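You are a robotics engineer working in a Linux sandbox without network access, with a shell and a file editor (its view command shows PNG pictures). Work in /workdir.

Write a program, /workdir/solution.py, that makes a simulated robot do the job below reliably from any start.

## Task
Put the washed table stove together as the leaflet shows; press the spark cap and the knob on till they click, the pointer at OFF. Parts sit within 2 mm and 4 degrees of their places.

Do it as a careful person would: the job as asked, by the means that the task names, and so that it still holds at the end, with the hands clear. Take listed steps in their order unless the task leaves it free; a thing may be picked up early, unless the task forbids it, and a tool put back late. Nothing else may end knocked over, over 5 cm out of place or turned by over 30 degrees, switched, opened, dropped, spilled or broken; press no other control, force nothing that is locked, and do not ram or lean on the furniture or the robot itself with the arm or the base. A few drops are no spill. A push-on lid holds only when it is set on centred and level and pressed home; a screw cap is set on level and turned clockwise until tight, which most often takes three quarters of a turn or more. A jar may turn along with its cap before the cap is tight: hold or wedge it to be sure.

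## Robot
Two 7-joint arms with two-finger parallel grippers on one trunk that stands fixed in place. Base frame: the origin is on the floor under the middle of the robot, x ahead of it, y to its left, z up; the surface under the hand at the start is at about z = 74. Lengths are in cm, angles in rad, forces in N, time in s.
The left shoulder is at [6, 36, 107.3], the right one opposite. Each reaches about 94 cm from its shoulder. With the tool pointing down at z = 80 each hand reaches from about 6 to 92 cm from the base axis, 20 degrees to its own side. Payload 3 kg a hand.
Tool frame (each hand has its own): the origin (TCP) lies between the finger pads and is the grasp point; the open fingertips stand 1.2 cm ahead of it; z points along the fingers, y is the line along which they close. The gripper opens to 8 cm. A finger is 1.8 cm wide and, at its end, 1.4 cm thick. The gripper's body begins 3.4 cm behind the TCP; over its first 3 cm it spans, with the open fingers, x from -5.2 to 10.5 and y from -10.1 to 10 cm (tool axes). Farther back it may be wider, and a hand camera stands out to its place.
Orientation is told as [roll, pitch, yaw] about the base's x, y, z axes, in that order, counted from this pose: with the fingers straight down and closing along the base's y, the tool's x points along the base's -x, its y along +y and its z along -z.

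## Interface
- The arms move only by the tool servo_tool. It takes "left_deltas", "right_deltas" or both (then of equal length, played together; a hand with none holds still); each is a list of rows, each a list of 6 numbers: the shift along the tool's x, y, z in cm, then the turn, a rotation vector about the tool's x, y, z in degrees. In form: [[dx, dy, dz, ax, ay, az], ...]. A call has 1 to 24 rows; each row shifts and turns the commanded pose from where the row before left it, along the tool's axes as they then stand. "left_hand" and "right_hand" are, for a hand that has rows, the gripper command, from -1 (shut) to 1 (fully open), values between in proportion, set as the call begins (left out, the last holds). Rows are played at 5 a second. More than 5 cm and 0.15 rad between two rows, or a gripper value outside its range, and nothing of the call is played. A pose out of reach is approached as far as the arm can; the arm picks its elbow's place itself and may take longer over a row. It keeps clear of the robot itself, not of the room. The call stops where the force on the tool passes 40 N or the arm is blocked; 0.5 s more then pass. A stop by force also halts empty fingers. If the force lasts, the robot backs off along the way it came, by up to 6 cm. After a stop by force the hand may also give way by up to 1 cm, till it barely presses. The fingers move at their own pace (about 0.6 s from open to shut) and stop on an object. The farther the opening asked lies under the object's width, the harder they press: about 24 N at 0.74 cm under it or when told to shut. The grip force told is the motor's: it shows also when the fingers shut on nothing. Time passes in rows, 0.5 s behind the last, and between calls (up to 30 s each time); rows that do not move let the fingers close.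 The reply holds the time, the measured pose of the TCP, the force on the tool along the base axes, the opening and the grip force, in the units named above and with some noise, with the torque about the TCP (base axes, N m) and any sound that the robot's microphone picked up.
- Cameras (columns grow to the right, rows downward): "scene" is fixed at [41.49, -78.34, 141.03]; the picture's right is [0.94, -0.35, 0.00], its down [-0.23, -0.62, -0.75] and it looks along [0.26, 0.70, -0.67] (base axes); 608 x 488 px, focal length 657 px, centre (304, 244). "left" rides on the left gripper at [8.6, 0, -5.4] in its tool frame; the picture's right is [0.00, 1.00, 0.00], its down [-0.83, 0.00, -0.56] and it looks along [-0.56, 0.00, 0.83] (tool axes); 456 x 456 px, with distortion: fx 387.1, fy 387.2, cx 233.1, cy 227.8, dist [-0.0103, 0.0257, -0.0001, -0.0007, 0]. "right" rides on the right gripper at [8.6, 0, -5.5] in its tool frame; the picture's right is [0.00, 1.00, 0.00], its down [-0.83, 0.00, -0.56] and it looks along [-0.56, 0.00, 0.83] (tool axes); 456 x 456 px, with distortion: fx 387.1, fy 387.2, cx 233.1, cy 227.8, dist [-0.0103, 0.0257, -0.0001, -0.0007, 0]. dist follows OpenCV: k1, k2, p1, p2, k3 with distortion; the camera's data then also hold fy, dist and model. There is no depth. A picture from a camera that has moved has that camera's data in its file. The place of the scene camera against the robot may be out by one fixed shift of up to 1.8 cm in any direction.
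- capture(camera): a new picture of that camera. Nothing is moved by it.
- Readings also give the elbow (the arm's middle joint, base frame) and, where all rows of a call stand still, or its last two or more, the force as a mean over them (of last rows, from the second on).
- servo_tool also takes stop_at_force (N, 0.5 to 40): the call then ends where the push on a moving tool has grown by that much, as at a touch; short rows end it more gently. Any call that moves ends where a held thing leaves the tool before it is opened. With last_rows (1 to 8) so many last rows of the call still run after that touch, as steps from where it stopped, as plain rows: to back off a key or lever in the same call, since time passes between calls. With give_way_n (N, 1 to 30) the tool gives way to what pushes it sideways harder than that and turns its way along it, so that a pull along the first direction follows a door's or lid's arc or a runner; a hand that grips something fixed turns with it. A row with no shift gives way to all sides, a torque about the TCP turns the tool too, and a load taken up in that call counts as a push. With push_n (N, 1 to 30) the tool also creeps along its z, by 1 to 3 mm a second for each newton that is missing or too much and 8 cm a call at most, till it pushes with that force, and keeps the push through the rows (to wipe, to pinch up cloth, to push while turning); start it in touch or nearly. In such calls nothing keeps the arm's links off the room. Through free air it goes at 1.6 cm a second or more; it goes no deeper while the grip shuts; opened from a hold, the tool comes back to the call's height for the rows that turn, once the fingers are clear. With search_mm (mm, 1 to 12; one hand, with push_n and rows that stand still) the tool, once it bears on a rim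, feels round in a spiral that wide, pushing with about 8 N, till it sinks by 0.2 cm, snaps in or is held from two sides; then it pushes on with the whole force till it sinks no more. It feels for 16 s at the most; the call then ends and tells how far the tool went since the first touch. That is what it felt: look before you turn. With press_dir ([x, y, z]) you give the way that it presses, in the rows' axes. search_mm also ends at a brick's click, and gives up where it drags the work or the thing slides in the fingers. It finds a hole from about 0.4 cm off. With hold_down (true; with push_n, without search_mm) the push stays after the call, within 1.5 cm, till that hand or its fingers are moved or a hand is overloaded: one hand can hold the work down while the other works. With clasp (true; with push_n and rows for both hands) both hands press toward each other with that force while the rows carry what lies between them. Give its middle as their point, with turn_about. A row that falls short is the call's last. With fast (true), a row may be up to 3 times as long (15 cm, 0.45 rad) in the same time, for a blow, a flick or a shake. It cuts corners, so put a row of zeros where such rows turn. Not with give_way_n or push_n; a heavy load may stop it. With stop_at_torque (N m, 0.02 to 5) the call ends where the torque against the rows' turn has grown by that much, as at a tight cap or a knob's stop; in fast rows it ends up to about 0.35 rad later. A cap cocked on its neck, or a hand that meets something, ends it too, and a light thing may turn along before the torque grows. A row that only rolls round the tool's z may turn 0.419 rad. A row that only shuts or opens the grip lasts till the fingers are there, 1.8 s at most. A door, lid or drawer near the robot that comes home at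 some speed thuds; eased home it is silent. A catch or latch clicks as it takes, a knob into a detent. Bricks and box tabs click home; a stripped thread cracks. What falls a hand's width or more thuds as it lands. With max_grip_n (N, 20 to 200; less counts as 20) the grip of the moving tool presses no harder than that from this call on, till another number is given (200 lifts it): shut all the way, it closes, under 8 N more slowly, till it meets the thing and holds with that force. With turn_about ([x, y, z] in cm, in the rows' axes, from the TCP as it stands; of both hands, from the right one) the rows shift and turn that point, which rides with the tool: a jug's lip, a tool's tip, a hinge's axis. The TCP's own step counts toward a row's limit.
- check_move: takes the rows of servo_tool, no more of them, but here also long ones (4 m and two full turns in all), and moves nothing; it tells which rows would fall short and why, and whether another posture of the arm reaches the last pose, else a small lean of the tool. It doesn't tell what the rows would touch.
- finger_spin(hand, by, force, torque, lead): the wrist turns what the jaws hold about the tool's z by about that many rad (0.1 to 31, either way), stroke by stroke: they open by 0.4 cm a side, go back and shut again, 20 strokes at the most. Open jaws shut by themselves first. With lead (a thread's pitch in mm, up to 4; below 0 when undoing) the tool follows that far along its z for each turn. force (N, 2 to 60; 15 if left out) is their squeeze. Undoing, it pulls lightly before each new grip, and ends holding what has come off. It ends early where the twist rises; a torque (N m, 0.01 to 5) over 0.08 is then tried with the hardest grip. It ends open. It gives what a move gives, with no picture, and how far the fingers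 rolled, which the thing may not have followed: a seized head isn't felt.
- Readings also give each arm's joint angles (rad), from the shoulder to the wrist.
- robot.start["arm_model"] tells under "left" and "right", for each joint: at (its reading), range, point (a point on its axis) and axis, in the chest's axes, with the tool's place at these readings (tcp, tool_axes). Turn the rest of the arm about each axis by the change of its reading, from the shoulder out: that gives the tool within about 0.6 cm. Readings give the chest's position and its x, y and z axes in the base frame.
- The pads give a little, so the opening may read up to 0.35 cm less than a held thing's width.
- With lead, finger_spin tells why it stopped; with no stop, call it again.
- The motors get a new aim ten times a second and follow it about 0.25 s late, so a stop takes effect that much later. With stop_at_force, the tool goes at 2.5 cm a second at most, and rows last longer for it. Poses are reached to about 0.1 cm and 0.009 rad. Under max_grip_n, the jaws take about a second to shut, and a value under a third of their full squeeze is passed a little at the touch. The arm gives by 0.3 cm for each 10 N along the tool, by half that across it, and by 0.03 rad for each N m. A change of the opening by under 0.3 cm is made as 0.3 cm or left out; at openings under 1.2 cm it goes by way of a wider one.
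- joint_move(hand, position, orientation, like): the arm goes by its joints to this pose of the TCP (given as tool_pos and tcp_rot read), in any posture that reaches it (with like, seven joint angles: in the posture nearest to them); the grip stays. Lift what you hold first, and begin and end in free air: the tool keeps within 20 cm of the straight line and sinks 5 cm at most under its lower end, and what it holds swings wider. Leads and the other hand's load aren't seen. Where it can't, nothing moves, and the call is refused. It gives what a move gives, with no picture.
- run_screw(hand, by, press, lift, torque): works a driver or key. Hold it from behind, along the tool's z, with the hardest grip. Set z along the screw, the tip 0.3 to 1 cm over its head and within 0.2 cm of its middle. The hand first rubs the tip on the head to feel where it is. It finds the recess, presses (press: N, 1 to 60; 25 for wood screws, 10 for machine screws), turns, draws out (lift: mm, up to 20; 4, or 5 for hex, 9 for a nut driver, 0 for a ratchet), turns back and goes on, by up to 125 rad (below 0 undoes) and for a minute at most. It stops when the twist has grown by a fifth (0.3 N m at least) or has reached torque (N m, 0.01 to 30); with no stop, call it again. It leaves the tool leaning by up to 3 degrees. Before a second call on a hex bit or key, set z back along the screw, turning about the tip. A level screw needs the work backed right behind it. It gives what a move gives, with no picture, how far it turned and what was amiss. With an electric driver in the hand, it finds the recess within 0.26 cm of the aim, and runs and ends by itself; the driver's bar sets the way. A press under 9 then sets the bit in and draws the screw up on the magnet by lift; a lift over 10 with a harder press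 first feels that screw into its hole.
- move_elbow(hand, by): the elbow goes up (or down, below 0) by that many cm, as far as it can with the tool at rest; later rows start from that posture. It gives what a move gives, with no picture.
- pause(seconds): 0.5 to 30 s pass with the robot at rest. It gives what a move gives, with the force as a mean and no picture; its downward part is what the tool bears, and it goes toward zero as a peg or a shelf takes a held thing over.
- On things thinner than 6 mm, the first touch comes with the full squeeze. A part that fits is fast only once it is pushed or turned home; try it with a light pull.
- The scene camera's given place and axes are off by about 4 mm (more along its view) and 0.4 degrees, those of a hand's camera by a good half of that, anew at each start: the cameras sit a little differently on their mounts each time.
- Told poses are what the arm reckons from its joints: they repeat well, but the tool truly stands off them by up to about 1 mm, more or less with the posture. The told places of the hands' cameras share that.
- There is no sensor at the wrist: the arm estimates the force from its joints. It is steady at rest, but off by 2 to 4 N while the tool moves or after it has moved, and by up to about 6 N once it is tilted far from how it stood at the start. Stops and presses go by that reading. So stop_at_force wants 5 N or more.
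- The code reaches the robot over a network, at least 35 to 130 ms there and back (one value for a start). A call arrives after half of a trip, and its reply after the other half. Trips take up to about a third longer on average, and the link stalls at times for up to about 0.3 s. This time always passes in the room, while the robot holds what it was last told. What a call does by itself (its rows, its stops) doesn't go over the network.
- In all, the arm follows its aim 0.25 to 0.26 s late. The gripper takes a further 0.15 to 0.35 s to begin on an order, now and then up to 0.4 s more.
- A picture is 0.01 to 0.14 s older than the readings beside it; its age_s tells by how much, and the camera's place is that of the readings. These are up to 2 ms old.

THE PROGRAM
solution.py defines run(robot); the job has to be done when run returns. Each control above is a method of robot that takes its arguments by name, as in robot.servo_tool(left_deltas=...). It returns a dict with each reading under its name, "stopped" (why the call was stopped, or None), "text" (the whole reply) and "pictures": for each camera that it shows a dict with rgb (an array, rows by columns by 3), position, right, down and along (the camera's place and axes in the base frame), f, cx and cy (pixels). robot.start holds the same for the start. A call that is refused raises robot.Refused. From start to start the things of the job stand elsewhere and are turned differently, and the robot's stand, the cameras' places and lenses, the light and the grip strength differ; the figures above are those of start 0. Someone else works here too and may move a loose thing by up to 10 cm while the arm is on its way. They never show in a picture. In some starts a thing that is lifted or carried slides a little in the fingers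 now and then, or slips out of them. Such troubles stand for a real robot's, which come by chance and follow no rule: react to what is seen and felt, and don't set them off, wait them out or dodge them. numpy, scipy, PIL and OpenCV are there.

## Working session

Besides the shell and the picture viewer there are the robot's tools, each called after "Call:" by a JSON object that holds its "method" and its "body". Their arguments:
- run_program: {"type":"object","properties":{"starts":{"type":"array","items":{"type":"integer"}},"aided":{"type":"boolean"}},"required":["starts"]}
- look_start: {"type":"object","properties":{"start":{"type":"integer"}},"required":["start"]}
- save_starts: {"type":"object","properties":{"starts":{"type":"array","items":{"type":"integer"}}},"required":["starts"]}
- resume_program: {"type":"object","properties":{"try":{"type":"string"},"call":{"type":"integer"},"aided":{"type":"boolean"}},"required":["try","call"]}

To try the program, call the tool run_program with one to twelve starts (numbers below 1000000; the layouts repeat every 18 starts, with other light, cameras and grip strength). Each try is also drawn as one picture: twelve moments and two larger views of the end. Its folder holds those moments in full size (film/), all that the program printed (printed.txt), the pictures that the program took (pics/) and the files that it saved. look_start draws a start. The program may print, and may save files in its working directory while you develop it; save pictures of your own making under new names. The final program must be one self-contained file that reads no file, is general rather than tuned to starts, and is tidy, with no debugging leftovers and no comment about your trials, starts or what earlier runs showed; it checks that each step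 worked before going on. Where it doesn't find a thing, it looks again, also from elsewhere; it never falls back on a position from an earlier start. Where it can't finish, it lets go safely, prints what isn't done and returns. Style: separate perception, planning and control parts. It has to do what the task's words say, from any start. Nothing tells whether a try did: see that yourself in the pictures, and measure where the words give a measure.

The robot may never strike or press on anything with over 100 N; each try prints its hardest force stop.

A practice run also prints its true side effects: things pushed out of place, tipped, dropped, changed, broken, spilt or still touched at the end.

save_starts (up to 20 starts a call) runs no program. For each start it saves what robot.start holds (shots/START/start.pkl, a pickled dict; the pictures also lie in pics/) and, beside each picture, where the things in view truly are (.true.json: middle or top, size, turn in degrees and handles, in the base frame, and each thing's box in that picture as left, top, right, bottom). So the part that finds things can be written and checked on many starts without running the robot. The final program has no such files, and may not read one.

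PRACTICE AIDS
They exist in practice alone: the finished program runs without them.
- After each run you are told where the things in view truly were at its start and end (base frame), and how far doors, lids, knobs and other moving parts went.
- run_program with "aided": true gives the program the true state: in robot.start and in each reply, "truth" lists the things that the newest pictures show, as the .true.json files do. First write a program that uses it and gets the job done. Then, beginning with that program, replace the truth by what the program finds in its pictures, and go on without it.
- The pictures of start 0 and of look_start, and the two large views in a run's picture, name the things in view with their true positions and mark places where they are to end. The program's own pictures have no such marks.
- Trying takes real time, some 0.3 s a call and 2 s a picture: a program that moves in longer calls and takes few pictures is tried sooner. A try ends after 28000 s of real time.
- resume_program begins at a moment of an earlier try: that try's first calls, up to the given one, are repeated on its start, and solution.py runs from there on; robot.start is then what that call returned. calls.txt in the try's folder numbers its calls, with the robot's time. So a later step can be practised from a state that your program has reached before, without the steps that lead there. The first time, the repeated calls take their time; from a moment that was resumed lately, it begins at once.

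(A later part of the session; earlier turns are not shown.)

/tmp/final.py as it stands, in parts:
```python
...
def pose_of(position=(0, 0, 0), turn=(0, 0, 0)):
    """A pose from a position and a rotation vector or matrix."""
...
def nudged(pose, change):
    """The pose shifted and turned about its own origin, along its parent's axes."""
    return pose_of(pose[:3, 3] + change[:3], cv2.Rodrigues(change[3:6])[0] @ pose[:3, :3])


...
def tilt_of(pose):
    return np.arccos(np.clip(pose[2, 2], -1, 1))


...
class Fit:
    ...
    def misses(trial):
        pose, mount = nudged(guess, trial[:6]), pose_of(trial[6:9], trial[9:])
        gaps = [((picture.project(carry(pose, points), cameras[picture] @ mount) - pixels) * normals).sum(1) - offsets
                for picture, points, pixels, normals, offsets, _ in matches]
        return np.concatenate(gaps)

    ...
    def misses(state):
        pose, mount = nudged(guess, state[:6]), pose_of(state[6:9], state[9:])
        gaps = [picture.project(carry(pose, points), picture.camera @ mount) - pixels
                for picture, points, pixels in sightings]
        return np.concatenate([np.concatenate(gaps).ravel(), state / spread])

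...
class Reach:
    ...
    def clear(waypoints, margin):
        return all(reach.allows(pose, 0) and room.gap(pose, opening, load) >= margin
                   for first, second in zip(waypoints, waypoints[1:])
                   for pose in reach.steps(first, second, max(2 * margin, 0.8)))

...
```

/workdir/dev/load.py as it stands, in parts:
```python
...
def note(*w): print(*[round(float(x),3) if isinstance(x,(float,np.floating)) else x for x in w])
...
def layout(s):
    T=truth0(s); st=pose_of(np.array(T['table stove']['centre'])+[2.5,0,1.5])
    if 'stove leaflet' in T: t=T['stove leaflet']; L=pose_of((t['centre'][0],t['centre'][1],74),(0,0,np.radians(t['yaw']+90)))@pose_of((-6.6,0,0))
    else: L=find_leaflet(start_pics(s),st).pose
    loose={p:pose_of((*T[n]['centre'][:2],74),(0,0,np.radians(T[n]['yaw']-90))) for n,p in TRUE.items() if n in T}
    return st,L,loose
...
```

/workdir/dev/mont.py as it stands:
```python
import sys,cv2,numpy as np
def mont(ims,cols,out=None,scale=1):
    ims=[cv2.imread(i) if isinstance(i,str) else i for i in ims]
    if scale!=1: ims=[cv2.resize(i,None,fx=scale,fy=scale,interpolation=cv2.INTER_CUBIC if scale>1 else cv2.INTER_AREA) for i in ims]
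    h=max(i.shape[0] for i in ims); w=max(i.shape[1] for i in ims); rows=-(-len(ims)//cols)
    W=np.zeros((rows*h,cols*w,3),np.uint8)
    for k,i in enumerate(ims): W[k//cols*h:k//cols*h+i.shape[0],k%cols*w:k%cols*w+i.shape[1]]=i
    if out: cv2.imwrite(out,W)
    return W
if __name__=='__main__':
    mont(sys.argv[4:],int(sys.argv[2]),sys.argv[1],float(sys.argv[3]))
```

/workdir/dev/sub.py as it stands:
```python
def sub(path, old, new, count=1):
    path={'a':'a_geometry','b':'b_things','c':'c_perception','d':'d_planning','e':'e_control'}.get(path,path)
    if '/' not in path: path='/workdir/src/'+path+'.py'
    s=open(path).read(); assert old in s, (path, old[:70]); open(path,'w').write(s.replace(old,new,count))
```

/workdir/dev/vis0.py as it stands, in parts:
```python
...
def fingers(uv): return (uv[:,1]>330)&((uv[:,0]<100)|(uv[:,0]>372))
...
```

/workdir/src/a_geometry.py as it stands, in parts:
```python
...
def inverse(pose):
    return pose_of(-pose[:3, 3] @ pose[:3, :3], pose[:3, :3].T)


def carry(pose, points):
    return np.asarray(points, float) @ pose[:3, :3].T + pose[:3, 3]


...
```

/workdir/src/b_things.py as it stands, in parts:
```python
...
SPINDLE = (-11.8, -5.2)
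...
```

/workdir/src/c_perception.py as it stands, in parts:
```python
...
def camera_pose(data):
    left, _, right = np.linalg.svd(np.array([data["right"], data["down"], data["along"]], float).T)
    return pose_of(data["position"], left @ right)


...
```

```bash
cd /workdir/dev && cat > p30.py <<'E'
from sub import sub
sub('c','''    """Whether the part lies on its seat's rim; one that is pressed on may stand higher until then."""
    return pose[2, 3] - part.seat[2] > (part.entry - 0.15 if part.clicks else 0.28) or tilt_of(pose) > 0.06
''','''    """Whether the part lies on its seat's rim; one that is pressed on may stand higher and wobble until then."""
    height, tilt = (part.entry - 0.15, 0.12) if part.clicks else (0.28, 0.06)
    return pose[2, 3] - part.seat[2] > height or tilt_of(pose) > tilt
''')
sub('c','''    def misses(trial):
        pose, mount = nudged(guess, trial[:6]), pose_of(trial[6:9], trial[9:])
''','''    def misses(change):
        pose, mount = nudged(guess, change[:6]), pose_of(change[6:9], change[9:])
''')
sub('e','''                note("lost", self.load[0].name, self.pose[:3, 3], self.opening)
''','''                note("lost", self.load[0].name, self.pose[:3, 3], self.opening)
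                print(f"The {self.load[0].name} has slipped out of the fingers.")
''')
sub('e','"""Sets down what is held and takes both hands clear."""','"""Sets down what is held and takes both hands clear, if possible with a camera overlooking the stove."""')
sub('e','''        except (Unfinished, robot.Refused) as reason:
            print("Stopped:", reason)
''','''        except Exception as reason:  # whatever stops the work, the hands still have to let go and get clear
            print("Stopped:", reason)
''')
E
python3 p30.py && cd .. && cp -r src src_bak30 && python3 dev/final.py && tail -32 solution.py && cp solution.py final_a.py
```

```text
unused []
2113 lines
    def assemble(self):
        self.survey()
        for part in LEAFLET_ORDER:
            self.fit_part(part)
            if part is RING:
                self.fit_part(DISC)
        self.inspect(self.nearer_arm(self.stove[:3, 3]), [SUPPORT, RING, DISC], from_here=False)
        for part in LEAFLET_ORDER:
            self.fit_part(part)

    def leave(self):
        """Sets down what is held and takes both hands clear, if possible with a camera overlooking the stove."""
        for arm in self.arms.values():
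            if arm.load:
                self.put_back(arm)
        if self.leaflet is not None:
            arm = self.nearer_arm(self.stove[:3, 3])
            if not self.look(arm, self.stove[:3, 3], 38):
                for arm in self.arms.values():
                    self.park(arm)


def run(robot):
    fitter = Fitter(robot)
    for stage in (fitter.assemble, fitter.leave):
        try:
            stage()
        except Exception as reason:  # whatever stops the work, the hands still have to let go and get clear
            print("Stopped:", reason)
    faults = {part.name: ", ".join(sorted(fitter.faults(part))) for part in LEAFLET_ORDER}
    undone = [f"{name} ({fault})" for name, fault in faults.items() if fault]
    print("Not done: " + "; ".join(undone) if undone else "The stove is put together.")
```

Call:
{"method": "run_program", "body": {"starts": [1008,1009,1010,1011,1012,1013,1014,1015,1016,1017,1018,1019]}}

```text
start 1008: the program ran to its end; ended at 765 s after 405 calls; force stops 0; side effects: none; picture: runs/042_start1008/film.png
truly, at the start (base frame, cm): blue spill dish middle [73.1, -25.1, 74.7], turned -96.0 degrees; burner body middle [57.6, -26.2, 75.4], turned -134.0 degrees; small brass crown middle [66.2, 13.8, 75.0], turned -85.0 degrees; small flame disc middle [60.0, 11.3, 74.6], turned 5.0 degrees; large brass crown middle [60.5, -39.5, 74.7], turned 108.0 degrees; black flame ring middle [58.9, 28.3, 74.5], turned -32.0 degrees; pan support middle [80.3, 24.2, 77.0], turned 87.0 degrees; chrome bezel middle [77.0, -38.7, 74.3], turned -82.0 degrees; stove knob middle [83.7, -39.4, 75.1], turned 99.0 degrees; red spark cap middle [52.5, 1.2, 74.8], turned 92.0 degrees; table stove middle [68.5, -4.0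, 77.5], turned -90.0 degrees; steel katori bowl middle [47.8, -58.5, 75.4], turned 90.0 degrees
truly, at the end (base frame, cm): blue spill dish middle [70.9, -4.0, 79.7], turned -98.0 degrees; burner body middle [70.9, -4.0, 80.5], turned -134.0 degrees; small brass crown middle [71.0, -4.1, 82.0], turned 20.0 degrees; small flame disc middle [71.0, -4.0, 83.0], turned -53.0 degrees; large brass crown middle [71.0, -4.0, 81.4], turned 128.0 degrees; black flame ring middle [70.9, -4.0, 82.1], turned -30.0 degrees; pan support middle [71.0, -3.9, 82.0], turned 90.0 degrees; chrome bezel middle [59.2, -9.2, 79.3], turned -52.0 degrees; stove knob middle [59.2, -9.2, 80.9], turned -90.0 degrees; red spark cap middle [59.0, 1.8, 80.1], turned 47.0 degrees; table stove middle [68.5, -4.0, 77.5], turned -90.0 degrees; stove leaflet middle [91.4, -12.0, 88.7], turned -90.0 degrees
The flame disc has slipped out of the fingers.
The stove is put together.

start 1009: the program ran to its end; ended at 573 s after 294 calls; force stops 0; side effects: none; picture: runs/042_start1009/film.png
truly, at the start (base frame, cm): blue spill dish middle [65.4, -9.4, 74.7], turned -96.0 degrees; burner body middle [46.2, -7.7, 75.4], turned -87.0 degrees; small brass crown middle [45.2, 25.3, 75.0], turned -92.0 degrees; small flame disc middle [59.5, 47.0, 74.6], turned 96.0 degrees; large brass crown middle [47.5, -27.9, 74.7], turned -67.0 degrees; black flame ring middle [50.6, 36.5, 74.5], turned -34.0 degrees; pan support middle [73.9, 36.3, 77.0], turned 9.0 degrees; chrome bezel middle [48.2, -18.1, 74.3], turned 88.0 degrees; stove knob middle [67.9, -22.8, 75.1], turned 119.0 degrees; red spark cap middle [51.4, 25.4, 74.8], turned -157.0 degrees; table stove middle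 [58.5, 11.0, 77.5], turned -90.0 degrees; stove leaflet middle [81.9, 0.5, 88.7], turned -90.0 degrees
truly, at the end (base frame, cm): blue spill dish middle [60.9, 11.0, 79.7], turned -96.0 degrees; burner body middle [61.0, 11.0, 80.5], turned -22.0 degrees; small brass crown middle [61.1, 11.0, 82.0], turned -2.0 degrees; small flame disc middle [61.0, 11.0, 83.0], turned 101.0 degrees; large brass crown middle [60.9, 11.0, 81.4], turned -52.0 degrees; black flame ring middle [61.0, 11.0, 82.1], turned -35.0 degrees; pan support middle [61.0, 10.9, 82.0], turned 0.0 degrees; chrome bezel middle [49.2, 5.8, 79.3], turned 118.0 degrees; stove knob middle [49.2, 5.8, 80.9], turned -90.0 degrees; red spark cap middle [49.0, 16.8, 80.1], turned -112.0 degrees; steel katori bowl middle [37.8, -43.5, 75.4], turned 90.0 degrees; steel katori bowl middle [37.8, -54.5, 75.4], turned 90.0 degrees; table stove middle [58.5, 11.0, 77.5], turned -90.0 degrees; coconut cham-cham middle [51.8, -47.3, 75.5], turned -180.0 degrees; coconut cham-cham middle [51.8, -52.8, 75.5], turned -180.0 degrees; sweets plate middle [51.8, -50.0, 74.8], turned 90.0 degrees
The stove is put together.

start 1010: the program ran to its end; ended at 750 s after 390 calls; force stops 0; side effects: none; picture: runs/042_start1010/film.png
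truly, at the start (base frame, cm): blue spill dish middle [68.8, -24.5, 74.7], turned -95.0 degrees; burner body middle [52.8, -24.6, 75.4], turned -177.0 degrees; small brass crown middle [63.7, 11.3, 75.0], turned 64.0 degrees; small flame disc middle [52.8, 12.2, 74.6], turned -124.0 degrees; large brass crown middle [54.7, -38.7, 74.7], turned 96.0 degrees; black flame ring middle [50.2, 28.3, 74.5], turned -130.0 degrees; pan support middle [68.9, 28.7, 77.0], turned -20.0 degrees; chrome bezel middle [81.4, -40.7, 74.3], turned 92.0 degrees; stove knob middle [73.0, -36.2, 75.1], turned 12.0 degrees; red spark cap middle [46.4, 4.3, 74.8], turned -104.0 degrees; table stove middle [63.5, -4.0, 77.5], turned -90.0 degrees; stove leaflet middle [85.5, -12.1, 88.7], turned -88.0 degrees; press handle middle [54.8, 44.3, 74.8], turned -180.0 degrees
truly, at the end (base frame, cm): blue spill dish middle [65.8, -4.0, 79.7], turned -96.0 degrees; burner body middle [65.9, -4.0, 80.5], turned 180.0 degrees; small brass crown middle [65.9, -4.0, 82.0], turned -79.0 degrees; small flame disc middle [66.0, -4.1, 83.0], turned -81.0 degrees; large brass crown middle [65.9, -3.9, 81.4], turned 67.0 degrees; black flame ring middle [65.9, -3.9, 82.1], turned -170.0 degrees; pan support middle [65.9, -4.0, 82.0], turned -90.0 degrees; chrome bezel middle [54.0, -9.2, 79.3], turned 75.0 degrees; stove knob middle [54.0, -9.2, 80.9], turned -89.0 degrees; red spark cap middle [53.9, 1.8, 80.1], turned -150.0 degrees; steel noodle bowl middle [41.8, 45.3, 75.4], turned -90.0 degrees; steel barrel middle [39.8, 54.8, 76.6], turned -90.0 degrees; dough saucer middle [31.3, 45.3, 74.6], turned 90.0 degrees; table stove middle [63.4, -4.0, 77.5], turned -90.0 degrees; press handle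 middle [54.8, 44.3, 74.8], turned -180.0 degrees; red yoke middle [55.9, 56.8, 74.9], turned -90.0 degrees
The small crown has slipped out of the fingers.
The bezel has slipped out of the fingers.
The stove is put together.

start 1011: the program ran to its end; ended at 558 s after 286 calls; force stops 0; side effects: none; picture: runs/042_start1011/film.png
truly, at the start (base frame, cm): blue spill dish middle [74.3, -15.5, 74.7], turned -87.0 degrees; burner body middle [57.2, -12.7, 75.4], turned -87.0 degrees; small brass crown middle [70.1, 23.5, 75.0], turned 74.0 degrees; small flame disc middle [57.7, 21.7, 74.6], turned -76.0 degrees; large brass crown middle [55.4, -23.2, 74.7], turned -88.0 degrees; black flame ring middle [66.8, 37.2, 74.5], turned 8.0 degrees; pan support middle [86.4, 32.2, 77.0], turned -166.0 degrees; chrome bezel middle [82.3, -29.2, 74.3], turned -29.0 degrees; stove knob middle [67.1, -32.4, 75.1], turned 159.0 degrees; red spark cap middle [63.0, 24.5, 74.8], turned -99.0 degrees; table stove middle [68.5, 6.0, 77.5], turned -90.0 degrees; steel katori bowl middle [47.8, -48.5, 75.4], turned 90.0 degrees; stove leaflet middle [91.1, -2.2, 88.7], turned -88.0 degrees; coconut cham-cham middle [61.8, -52.3, 75.5], turned -180.0 degrees
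truly, at the end (base frame, cm): blue spill dish middle [71.0, 6.0, 79.7], turned -87.0 degrees; burner body middle [71.0, 6.0, 80.5], turned -102.0 degrees; small brass crown middle [70.9, 6.0, 82.0], turned 149.0 degrees; small flame disc middle [71.0, 6.0, 83.0], turned -147.0 degrees; large brass crown middle [71.0, 6.0, 81.4], turned -87.0 degrees; black flame ring middle [70.9, 6.0, 82.1], turned 6.0 degrees; pan support middle [71.0, 6.0, 82.0], turned -180.0 degrees; chrome bezel middle [59.1, 0.8, 79.3], turned -15.0 degrees; stove knob middle [59.2, 0.8, 80.9], turned -91.0 degrees; red spark cap middle [59.0, 11.8, 80.1], turned -69.0 degrees; steel katori bowl middle [47.8, -48.5, 75.4], turned 90.0 degrees; table stove middle [68.5, 6.0, 77.5], turned -90.0 degrees; steel katori bowl middle [47.8, -59.5, 75.4], turned 90.0 degrees; coconut cham-cham middle [61.8, -52.3, 75.5], turned -180.0 degrees; sweets plate middle [61.8, -55.0, 74.8], turned 90.0 degrees; coconut cham-cham middle [61.8, -57.8, 75.5], turned -180.0 degrees
The stove is put together.

start 1012: the program ran to its end; ended at 666 s after 354 calls; force stops 0; side effects: none; picture: runs/042_start1012/film.png
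truly, at the start (base frame, cm): blue spill dish middle [73.1, -19.9, 74.7], turned -90.0 degrees; burner body middle [57.1, -16.7, 75.4], turned 157.0 degrees; small brass crown middle [60.2, 37.0, 75.0], turned 60.0 degrees; small flame disc middle [58.8, 15.9, 74.6], turned -95.0 degrees; large brass crown middle [58.6, -32.1, 74.7], turned 151.0 degrees; black flame ring middle [56.5, 28.5, 74.5], turned 89.0 degrees; pan support middle [74.9, 23.4, 77.0], turned -90.0 degrees; chrome bezel middle [72.0, -39.6, 74.3], turned -84.0 degrees; stove knob middle [81.8, -32.7, 75.1], turned -34.0 degrees; red spark cap middle [76.3, 34.8, 74.8], turned -112.0 degrees; table stove middle [68.5, 1.0, 77.5], turned -90.0 degrees; stove leaflet middle [91.8, -4.5, 88.7], turned -89.0 degrees
truly, at the end (base frame, cm): blue spill dish middle [70.9, 1.0, 79.7], turned -91.0 degrees; burner body middle [71.0, 1.0, 80.5], turned 172.0 degrees; small brass crown middle [71.0, 0.9, 82.0], turned 45.0 degrees; small flame disc middle [71.0, 1.0, 83.0], turned -18.0 degrees; large brass crown middle [71.0, 1.1, 81.4], turned 169.0 degrees; black flame ring middle [71.0, 1.0, 82.1], turned 77.0 degrees; pan support middle [71.0, 1.0, 82.0], turned -90.0 degrees; chrome bezel middle [59.2, -4.2, 79.3], turned -46.0 degrees; stove knob middle [59.2, -4.2, 80.9], turned -90.0 degrees; red spark cap middle [59.0, 6.8, 80.1], turned -157.0 degrees; table stove middle [68.5, 1.0, 77.5], turned -90.0 degrees; steel katori bowl middle [47.8, -53.5, 75.4], turned 90.0 degrees; steel katori bowl middle [47.8, -64.5, 75.4], turned 90.0 degrees; coconut cham-cham middle [61.8, -57.3, 75.5], turned -180.0 degrees; stove leaflet middle [91.8, -4.5, 88.7], turned -89.0 degrees; sweets plate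 middle [61.8, -60.0, 74.8], turned 90.0 degrees
The bezel has slipped out of the fingers.
The bezel has slipped out of the fingers.
The stove is put together.

start 1013: the program ran to its end; ended at 666 s after 342 calls; force stops 0; side effects: none; picture: runs/042_start1013/film.png
truly, at the start (base frame, cm): blue spill dish middle [62.7, -10.3, 74.7], turned -89.0 degrees; burner body middle [47.8, -10.9, 75.4], turned -17.0 degrees; small brass crown middle [52.1, 31.5, 75.0], turned 126.0 degrees; small flame disc middle [46.0, 31.4, 74.6], turned 101.0 degrees; large brass crown middle [47.5, -24.4, 74.7], turned -124.0 degrees; black flame ring middle [47.5, 41.9, 74.5], turned -173.0 degrees; pan support middle [70.3, 38.2, 77.0], turned -95.0 degrees; chrome bezel middle [58.7, -23.5, 74.3], turned -109.0 degrees; stove knob middle [71.4, -22.2, 75.1], turned -74.0 degrees; red spark cap middle [58.4, 43.4, 74.8], turned -33.0 degrees; table stove middle [58.5, 11.0, 77.5], turned -90.0 degrees; stove leaflet middle [80.3, 4.7, 88.7], turned -88.0 degrees; coconut cham-cham middle [51.8, -47.2, 75.5], turned -180.0 degrees; steel katori bowl middle [37.8, -43.5, 75.4], turned 90.0 degrees; sweets plate middle [51.8, -50.0, 74.8], turned 90.0 degrees; coconut cham-cham middle [51.8, -52.7, 75.5], turned -180.0 degrees
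truly, at the end (base frame, cm): blue spill dish middle [61.0, 11.0, 79.7], turned -89.0 degrees; burner body middle [61.0, 11.1, 80.5], turned -16.0 degrees; small brass crown middle [61.0, 11.0, 82.0], turned 170.0 degrees; small flame disc middle [61.0, 11.0, 83.0], turned 131.0 degrees; large brass crown middle [61.0, 11.1, 81.4], turned -93.0 degrees; black flame ring middle [60.9, 11.1, 82.1], turned 170.0 degrees; pan support middle [61.0, 11.0, 82.0], turned -90.0 degrees; chrome bezel middle [49.2, 5.9, 79.3], turned -80.0 degrees; stove knob middle [49.2, 5.8, 80.9], turned -91.0 degrees; red spark cap middle [49.0, 16.8, 80.1], turned -77.0 degrees; steel katori bowl middle [37.8, -43.5, 75.4], turned 90.0 degrees; steel katori bowl middle [37.8, -54.5, 75.4], turned 90.0 degrees; table stove middle [58.5, 11.0, 77.5], turned -90.0 degrees; coconut cham-cham middle [51.8, -47.2, 75.5], turned -180.0 degrees; coconut cham-cham middle [51.8, -52.7, 75.5], turned -180.0 degrees; sweets plate middle [51.8, -50.0, 74.8], turned 90.0 degrees
The knob has slipped out of the fingers.
The stove is put together.

start 1014: the program ran to its end; ended at 568 s after 287 calls; force stops 0; side effects: none; picture: runs/042_start1014/film.png
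truly, at the start (base frame, cm): blue spill dish middle [68.9, -20.8, 74.7], turned -97.0 degrees; burner body middle [54.6, -19.4, 75.4], turned -68.0 degrees; small brass crown middle [56.8, 18.5, 75.0], turned -86.0 degrees; small flame disc middle [50.2, 16.7, 74.6], turned -138.0 degrees; large brass crown middle [52.6, -32.6, 74.7], turned -69.0 degrees; black flame ring middle [54.5, 28.7, 74.5], turned -73.0 degrees; pan support middle [73.2, 26.7, 77.0], turned -14.0 degrees; chrome bezel middle [63.2, -39.5, 74.3], turned -144.0 degrees; stove knob middle [73.7, -35.2, 75.1], turned 82.0 degrees; red spark cap middle [46.6, 0.6, 74.8], turned 19.0 degrees; table stove middle [63.5, 1.0, 77.5], turned -90.0 degrees; stove leaflet middle [85.0, -10.3, 88.7], turned -89.0 degrees; coconut cham-cham middle [56.8, -57.2, 75.5], turned -180.0 degrees
truly, at the end (base frame, cm): blue spill dish middle [66.0, 1.0, 79.7], turned -96.0 degrees; burner body middle [66.0, 1.0, 80.5], turned -53.0 degrees; small brass crown middle [66.0, 1.0, 82.0], turned 19.0 degrees; small flame disc middle [66.0, 1.0, 83.0], turned -93.0 degrees; large brass crown middle [66.0, 1.0, 81.4], turned -70.0 degrees; black flame ring middle [66.0, 1.0, 82.1], turned -100.0 degrees; pan support middle [66.0, 1.0, 82.0], turned -90.0 degrees; chrome bezel middle [54.2, -4.2, 79.3], turned -113.0 degrees; stove knob middle [54.2, -4.2, 80.9], turned -90.0 degrees; red spark cap middle [54.0, 6.8, 80.1], turned -25.0 degrees; steel katori bowl middle [42.8, -53.5, 75.4], turned 90.0 degrees; table stove middle [63.5, 1.0, 77.5], turned -90.0 degrees; steel katori bowl middle [42.8, -64.5, 75.4], turned 90.0 degrees; coconut cham-cham middle [56.8, -57.2, 75.5], turned -180.0 degrees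; sweets plate middle [56.8, -60.0, 74.8], turned 90.0 degrees; coconut cham-cham middle [56.8, -62.7, 75.5], turned -180.0 degrees
The stove is put together.

start 1015: the program ran to its end; ended at 598 s after 307 calls; force stops 0; side effects: none; picture: runs/042_start1015/film.png
truly, at the start (base frame, cm): blue spill dish middle [74.8, -16.1, 74.7], turned -91.0 degrees; burner body middle [59.7, -15.2, 75.4], turned 81.0 degrees; small brass crown middle [65.7, 27.0, 75.0], turned -97.0 degrees; small flame disc middle [67.1, 42.5, 74.6], turned 117.0 degrees; large brass crown middle [57.5, -28.1, 74.7], turned 76.0 degrees; black flame ring middle [56.0, 30.6, 74.5], turned -167.0 degrees; pan support middle [83.4, 32.8, 77.0], turned 155.0 degrees; chrome bezel middle [67.8, -31.3, 74.3], turned 105.0 degrees; stove knob middle [81.7, -29.2, 75.1], turned 51.0 degrees; red spark cap middle [56.2, 21.5, 74.8], turned 92.0 degrees; table stove middle [68.5, 6.0, 77.5], turned -90.0 degrees; press handle middle [59.8, 54.3, 74.8], turned -180.0 degrees; stove leaflet middle [90.3, -2.9, 88.7], turned -88.0 degrees; steel noodle bowl middle [46.8, 55.3, 75.4], turned -90.0 degrees; coconut cham-cham middle [61.8, -52.2, 75.5], turned -180.0 degrees; dough roll middle [36.3, 55.3, 76.4], turned -90.0 degrees
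truly, at the end (base frame, cm): blue spill dish middle [70.9, 6.0, 79.7], turned -90.0 degrees; burner body middle [71.0, 6.0, 80.5], turned 96.0 degrees; small brass crown middle [70.9, 6.0, 82.0], turned -51.0 degrees; small flame disc middle [71.0, 6.1, 83.0], turned 102.0 degrees; large brass crown middle [70.9, 6.1, 81.4], turned 76.0 degrees; black flame ring middle [71.0, 6.0, 82.1], turned 179.0 degrees; pan support middle [70.9, 6.0, 82.0], turned 90.0 degrees; chrome bezel middle [59.2, 0.8, 79.3], turned 135.0 degrees; stove knob middle [59.2, 0.8, 80.9], turned -90.0 degrees; red spark cap middle [59.0, 11.8, 80.1], turned 108.0 degrees; steel katori bowl middle [47.8, -48.5, 75.4], turned 90.0 degrees; table stove middle [68.5, 6.0, 77.5], turned -90.0 degrees; steel katori bowl middle [47.8, -59.5, 75.4], turned 90.0 degrees; coconut cham-cham middle [61.8, -52.2, 75.5], turned -180.0 degrees; sweets plate middle [61.8, -55.0, 74.8], turned 90.0 degrees; coconut cham-cham middle [61.8, -57.7, 75.5], turned -180.0 degrees
The stove is put together.

start 1016: the program ran to its end; ended at 577 s after 306 calls; force stops 0; side effects: none; picture: runs/042_start1016/film.png
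truly, at the start (base frame, cm): blue spill dish middle [58.6, -3.0, 74.7], turned -93.0 degrees; burner body middle [44.4, -2.8, 75.4], turned -85.0 degrees; small brass crown middle [69.6, 37.8, 75.0], turned -21.0 degrees; small flame disc middle [40.7, 35.3, 74.6], turned -124.0 degrees; large brass crown middle [40.4, -23.0, 74.7], turned -68.0 degrees; black flame ring middle [43.4, 56.4, 74.5], turned -166.0 degrees; pan support middle [56.6, 38.8, 77.0], turned -85.0 degrees; chrome bezel middle [40.8, -12.5, 74.3], turned 151.0 degrees; stove knob middle [61.3, -15.5, 75.1], turned -85.0 degrees; red spark cap middle [63.6, 51.8, 74.8], turned -173.0 degrees; table stove middle [53.5, 16.0, 77.5], turned -90.0 degrees; stove leaflet middle [76.4, 8.0, 88.7], turned -90.0 degrees; coconut cham-cham middle [46.8, -42.2, 75.5], turned -180.0 degrees; sweets plate middle [46.8, -45.0, 74.8], turned 90.0 degrees; coconut cham-cham middle [46.8, -47.7, 75.5], turned -180.0 degrees; press handle middle [44.8, 64.3, 74.8], turned -180.0 degrees
truly, at the end (base frame, cm): blue spill dish middle [56.0, 16.0, 79.7], turned -78.0 degrees; burner body middle [55.9, 16.0, 80.5], turned -40.0 degrees; small brass crown middle [55.9, 16.0, 82.0], turned -6.0 degrees; small flame disc middle [56.0, 16.0, 83.0], turned -94.0 degrees; large brass crown middle [55.9, 16.1, 81.4], turned -68.0 degrees; black flame ring middle [55.9, 16.0, 82.1], turned -167.0 degrees; pan support middle [56.0, 15.9, 82.0], turned -90.0 degrees; chrome bezel middle [44.1, 10.9, 79.3], turned -179.0 degrees; stove knob middle [44.2, 10.8, 80.9], turned -91.0 degrees; red spark cap middle [44.0, 21.8, 80.1], turned 142.0 degrees; steel katori bowl middle [32.8, -49.5, 75.4], turned 90.0 degrees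; coconut cham-cham middle [46.8, -42.2, 75.5], turned -180.0 degrees; coconut cham-cham middle [46.8, -47.7, 75.5], turned -180.0 degrees; steel katori bowl middle [32.8, -38.5, 75.4], turned 90.0 degrees; sweets plate middle [46.8, -45.0, 74.8], turned 90.0 degrees; table stove middle [53.5, 16.0, 77.5], turned -90.0 degrees
The stove is put together.

start 1017: the program ran to its end; ended at 589 s after 305 calls; force stops 0; side effects: none; picture: runs/042_start1017/film.png
truly, at the start (base frame, cm): blue spill dish middle [68.8, -15.8, 74.7], turned 173.0 degrees; burner body middle [53.6, -12.4, 75.4], turned -84.0 degrees; small brass crown middle [55.5, 24.0, 75.0], turned -161.0 degrees; small flame disc middle [48.2, 21.1, 74.6], turned -60.0 degrees; large brass crown middle [51.4, -24.7, 74.7], turned 130.0 degrees; black flame ring middle [59.0, 36.9, 74.5], turned -135.0 degrees; pan support middle [76.6, 31.9, 77.0], turned 11.0 degrees; chrome bezel middle [66.4, -29.8, 74.3], turned -1.0 degrees; stove knob middle [80.6, -29.0, 75.1], turned 102.0 degrees; red spark cap middle [47.3, 35.3, 74.8], turned -111.0 degrees; table stove middle [63.5, 6.0, 77.5], turned -90.0 degrees; coconut cham-cham middle [56.8, -52.3, 75.5], turned -180.0 degrees; steel katori bowl middle [42.8, -48.5, 75.4], turned 90.0 degrees; sweets plate middle [56.8, -55.0, 74.8], turned 90.0 degrees
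truly, at the end (base frame, cm): blue spill dish middle [66.0, 6.0, 79.7], turned 173.0 degrees; burner body middle [66.0, 6.0, 80.5], turned -98.0 degrees; small brass crown middle [65.9, 6.0, 82.0], turned -100.0 degrees; small flame disc middle [66.0, 6.0, 83.0], turned -45.0 degrees; large brass crown middle [65.9, 6.0, 81.4], turned 134.0 degrees; black flame ring middle [66.0, 6.1, 82.1], turned -125.0 degrees; pan support middle [66.0, 6.1, 82.0], turned 0.0 degrees; chrome bezel middle [54.2, 0.8, 79.3], turned 29.0 degrees; stove knob middle [54.2, 0.8, 80.9], turned -90.0 degrees; red spark cap middle [54.0, 11.8, 80.1], turned -155.0 degrees; steel katori bowl middle [42.8, -48.5, 75.4], turned 90.0 degrees; table stove middle [63.5, 6.0, 77.5], turned -90.0 degrees; steel katori bowl middle [42.8, -59.5, 75.4], turned 90.0 degrees; coconut cham-cham middle [56.8, -52.3, 75.5], turned -180.0 degrees; sweets plate middle [56.8, -55.0, 74.8], turned 90.0 degrees; coconut cham-cham middle [56.8, -57.8, 75.5], turned -180.0 degrees
The stove is put together.

start 1018: the program ran to its end; ended at 660 s after 361 calls; force stops 0; side effects: none; picture: runs/042_start1018/film.png
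truly, at the start (base frame, cm): blue spill dish middle [64.9, -8.9, 74.7], turned -90.0 degrees; burner body middle [44.1, -7.4, 75.4], turned 47.0 degrees; small brass crown middle [45.7, 31.9, 75.0], turned 83.0 degrees; small flame disc middle [43.1, 38.4, 74.6], turned -156.0 degrees; large brass crown middle [49.7, -22.1, 74.7], turned 31.0 degrees; black flame ring middle [53.1, 47.5, 74.5], turned -10.0 degrees; pan support middle [60.4, 32.2, 77.0], turned 2.0 degrees; chrome bezel middle [64.3, -24.6, 74.3], turned -91.0 degrees; stove knob middle [71.4, -24.6, 75.1], turned 47.0 degrees; red spark cap middle [49.1, 39.1, 74.8], turned -85.0 degrees; table stove middle [58.5, 11.0, 77.5], turned -90.0 degrees; coconut cham-cham middle [51.8, -47.2, 75.5], turned -180.0 degrees; steel katori bowl middle [37.8, -43.5, 75.4], turned 90.0 degrees; sweets plate middle [51.8, -50.0, 74.8], turned 90.0 degrees
truly, at the end (base frame, cm): blue spill dish middle [60.9, 11.0, 79.7], turned -90.0 degrees; burner body middle [61.0, 11.1, 80.5], turned 106.0 degrees; small brass crown middle [61.0, 11.1, 82.0], turned 109.0 degrees; small flame disc middle [61.1, 11.0, 83.0], turned -169.0 degrees; large brass crown middle [61.0, 11.0, 81.4], turned 16.0 degrees; black flame ring middle [61.0, 11.1, 82.1], turned -16.0 degrees; pan support middle [60.9, 11.0, 82.0], turned 0.0 degrees; chrome bezel middle [49.1, 5.8, 79.3], turned -61.0 degrees; stove knob middle [49.2, 5.8, 80.9], turned -90.0 degrees; red spark cap middle [49.0, 16.8, 80.1], turned -129.0 degrees; steel katori bowl middle [37.8, -43.5, 75.4], turned 90.0 degrees; steel katori bowl middle [37.8, -54.5, 75.4], turned 90.0 degrees; table stove middle [58.5, 11.0, 77.5], turned -90.0 degrees; coconut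 cham-cham middle [51.8, -47.2, 75.5], turned -180.0 degrees; coconut cham-cham middle [51.8, -52.7, 75.5], turned -180.0 degrees; sweets plate middle [51.8, -50.0, 74.8], turned 90.0 degrees
The spill dish has slipped out of the fingers.
The spill dish has slipped out of the fingers.
The stove is put together.

start 1019: the program ran to its end; ended at 567 s after 292 calls; force stops 0; side effects: none; picture: runs/042_start1019/film.png
truly, at the start (base frame, cm): blue spill dish middle [73.8, -14.5, 74.7], turned -86.0 degrees; burner body middle [58.8, -12.0, 75.4], turned 128.0 degrees; small brass crown middle [65.2, 30.3, 75.0], turned 155.0 degrees; small flame disc middle [52.6, 21.6, 74.6], turned -14.0 degrees; large brass crown middle [61.1, -28.4, 74.7], turned 86.0 degrees; black flame ring middle [59.8, 40.4, 74.5], turned -20.0 degrees; pan support middle [78.9, 31.4, 77.0], turned 84.0 degrees; chrome bezel middle [76.7, -32.4, 74.3], turned -36.0 degrees; stove knob middle [93.6, -28.5, 75.1], turned -112.0 degrees; red spark cap middle [60.7, 22.4, 74.8], turned 148.0 degrees; table stove middle [68.5, 6.0, 77.5], turned -90.0 degrees; sweets plate middle [61.8, -55.0, 74.8], turned 90.0 degrees; press handle middle [59.8, 54.3, 74.8], turned -180.0 degrees; steel noodle bowl middle [46.8, 55.3, 75.4], turned -90.0 degrees; stove leaflet middle [90.5, -0.7, 88.7], turned -91.0 degrees
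truly, at the end (base frame, cm): blue spill dish middle [71.0, 6.0, 79.7], turned -86.0 degrees; burner body middle [71.0, 6.0, 80.5], turned 174.0 degrees; small brass crown middle [71.0, 5.9, 82.0], turned 157.0 degrees; small flame disc middle [71.0, 6.0, 83.0], turned -12.0 degrees; large brass crown middle [71.1, 6.0, 81.4], turned 88.0 degrees; black flame ring middle [71.1, 6.1, 82.1], turned -54.0 degrees; pan support middle [71.0, 6.1, 82.0], turned 0.0 degrees; chrome bezel middle [59.2, 0.8, 79.3], turned -6.0 degrees; stove knob middle [59.2, 0.8, 80.9], turned -91.0 degrees; red spark cap middle [59.0, 11.8, 80.1], turned -167.0 degrees; steel katori bowl middle [47.8, -48.5, 75.4], turned 90.0 degrees; table stove middle [68.5, 6.0, 77.5], turned -90.0 degrees; steel katori bowl middle [47.8, -59.5, 75.4], turned 90.0 degrees; coconut cham-cham middle [61.8, -52.2, 75.5], turned -180.0 degrees; sweets plate middle [61.8, -55.0, 74.8], turned 90.0 degrees; coconut cham-cham middle [61.8, -57.7, 75.5], turned -180.0 degrees
The stove is put together.
```

```bash
cd /workdir && cmp solution.py final_a.py && ls runs/042_start1012 && ls runs/042_start1012/pics | tail -6 && python3 - <<'E'
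import cv2,glob,numpy as np
ims=[]
for s in range(1008,1020):
    f=sorted(glob.glob(f'runs/042_start{s}/pics/*.png'))[-1]
    im=cv2.rotate(cv2.imread(f),cv2.ROTATE_180)
    im=(255*(im/255.)**0.75).astype(np.uint8)[110:350,108:348]
    im=cv2.resize(im,(400,400),interpolation=cv2.INTER_CUBIC)
    cv2.putText(im,str(s),(6,22),0,0.7,(0,255,255),2); ims.append(im)
cv2.imwrite('dev/ends42.png',np.vstack([np.hstack(ims[i:i+4]) for i in (0,4,8)]))
E
```

```text
calls.txt
film
film.png
pics
printed.txt
solution.py
382_left.json
382_left.png
396_left.json
396_left.png
400_left.json
400_left.png
```

View /workdir/dev/ends42.png

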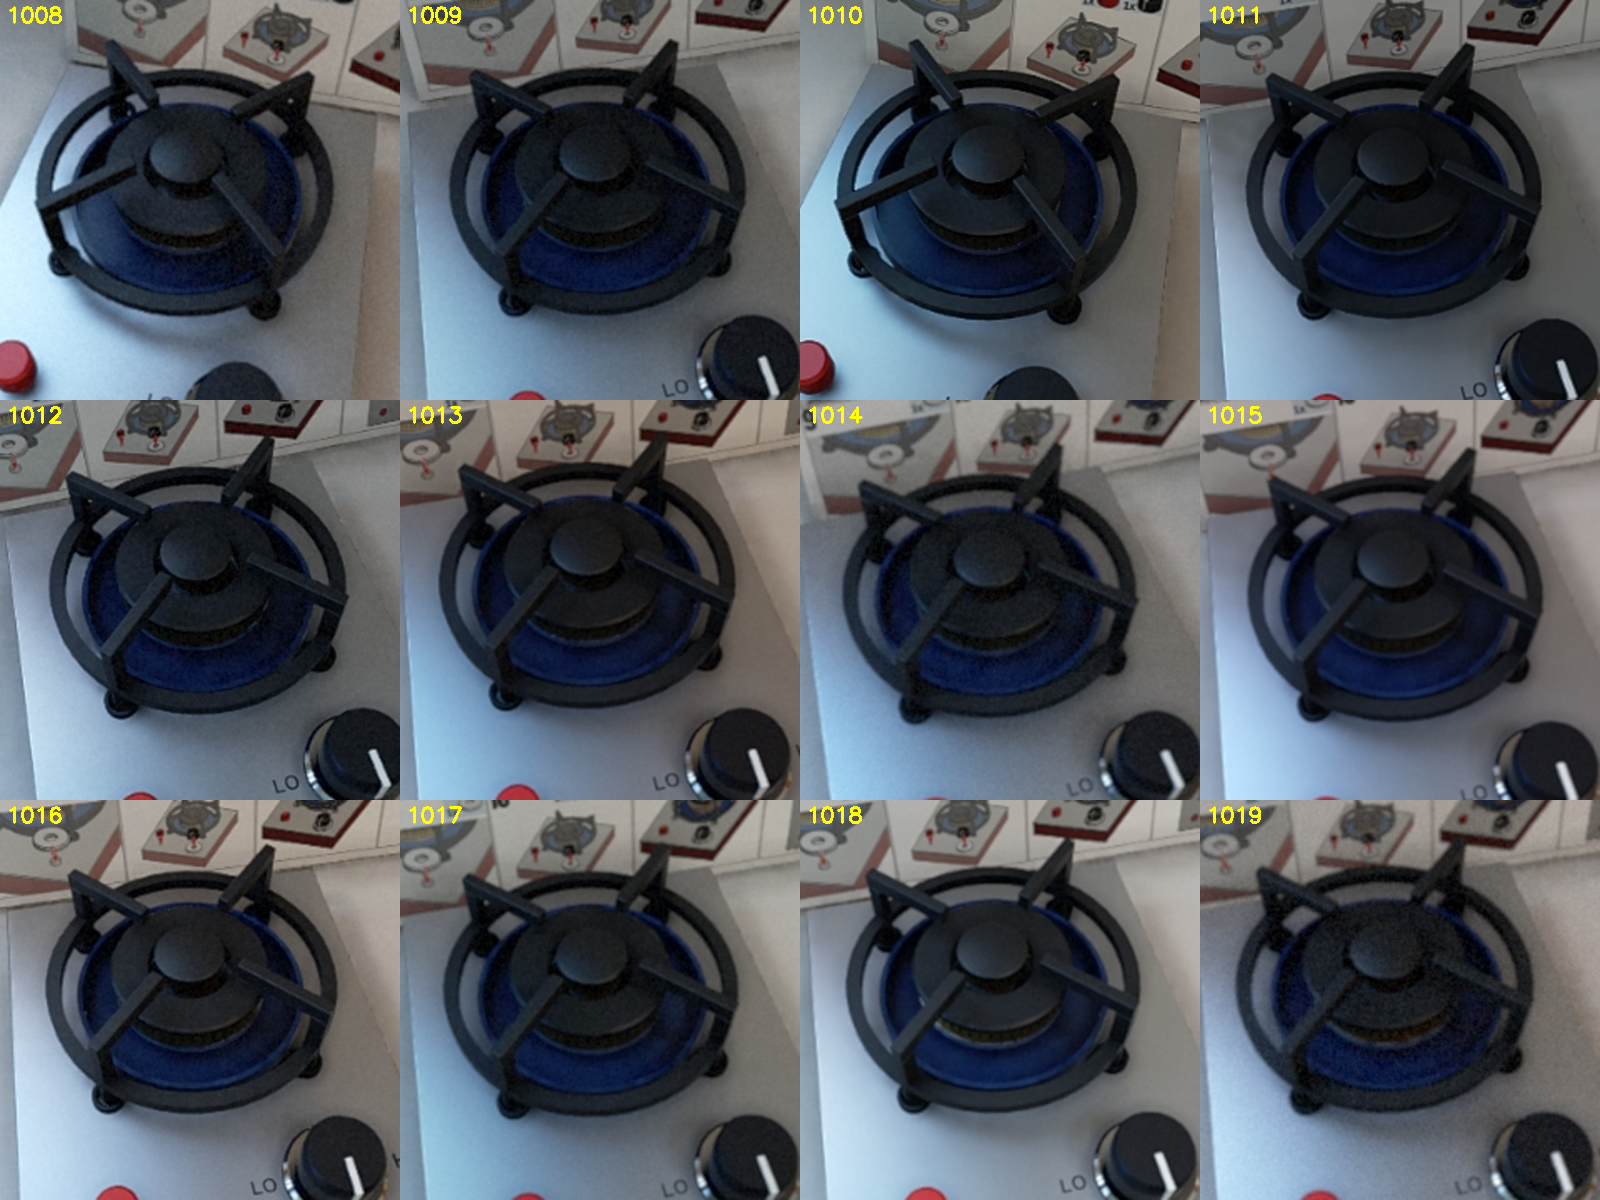

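```bash
cd /workdir/dev && cat > v42.py <<'E'
from load import *
def shots(s,run):
    out=[]
    for f in sorted(glob.glob(f'/workdir/runs/{run}_start{s}/pics/*.json')):
        d=json.load(open(f)); out.append((f,d))
    return out
def crop(f,d,point,half):
    cam=camera_pose(d); q=carry(inverse(cam),point); u=np.array([d['f']*q[0]/q[2]+d['cx'],d['f']*q[1]/q[2]+d['cy']])
    s=150/(half*d['f']/q[2]); im=cv2.imread(f[:-4]+'png')
    return cv2.warpAffine(im,np.array([[-s,0,150+s*u[0]],[0,-s,150+s*u[1]]]),(300,300),flags=cv2.INTER_CUBIC),q,u
rows=[]
run=sys.argv[1]
for s in map(int,sys.argv[2:]):
    st,_,_=layout(s); p=carry(st,(*SPINDLE,0.4)); ims=[]
    for f,d in shots(s,run)[-22:]:
        if 'scene' in f: continue
        im,q,u=crop(f,d,p,3.8)
        if 0<q[2]<19 and 60<u[0]<400 and 100<u[1]<400:
            cv2.putText(im,f'{s} {f.split("/")[-1][:3]}',(4,18),0,0.55,(0,255,255),2); ims.append(im)
    ims=ims[-6:]; rows.append(np.hstack(ims+[ims[0]*0]*(6-len(ims))))
cv2.imwrite('m1.png',np.vstack(rows))
E
python3 v42.py 042 1010 1012 1009 1014
```

```text
(no output)
```

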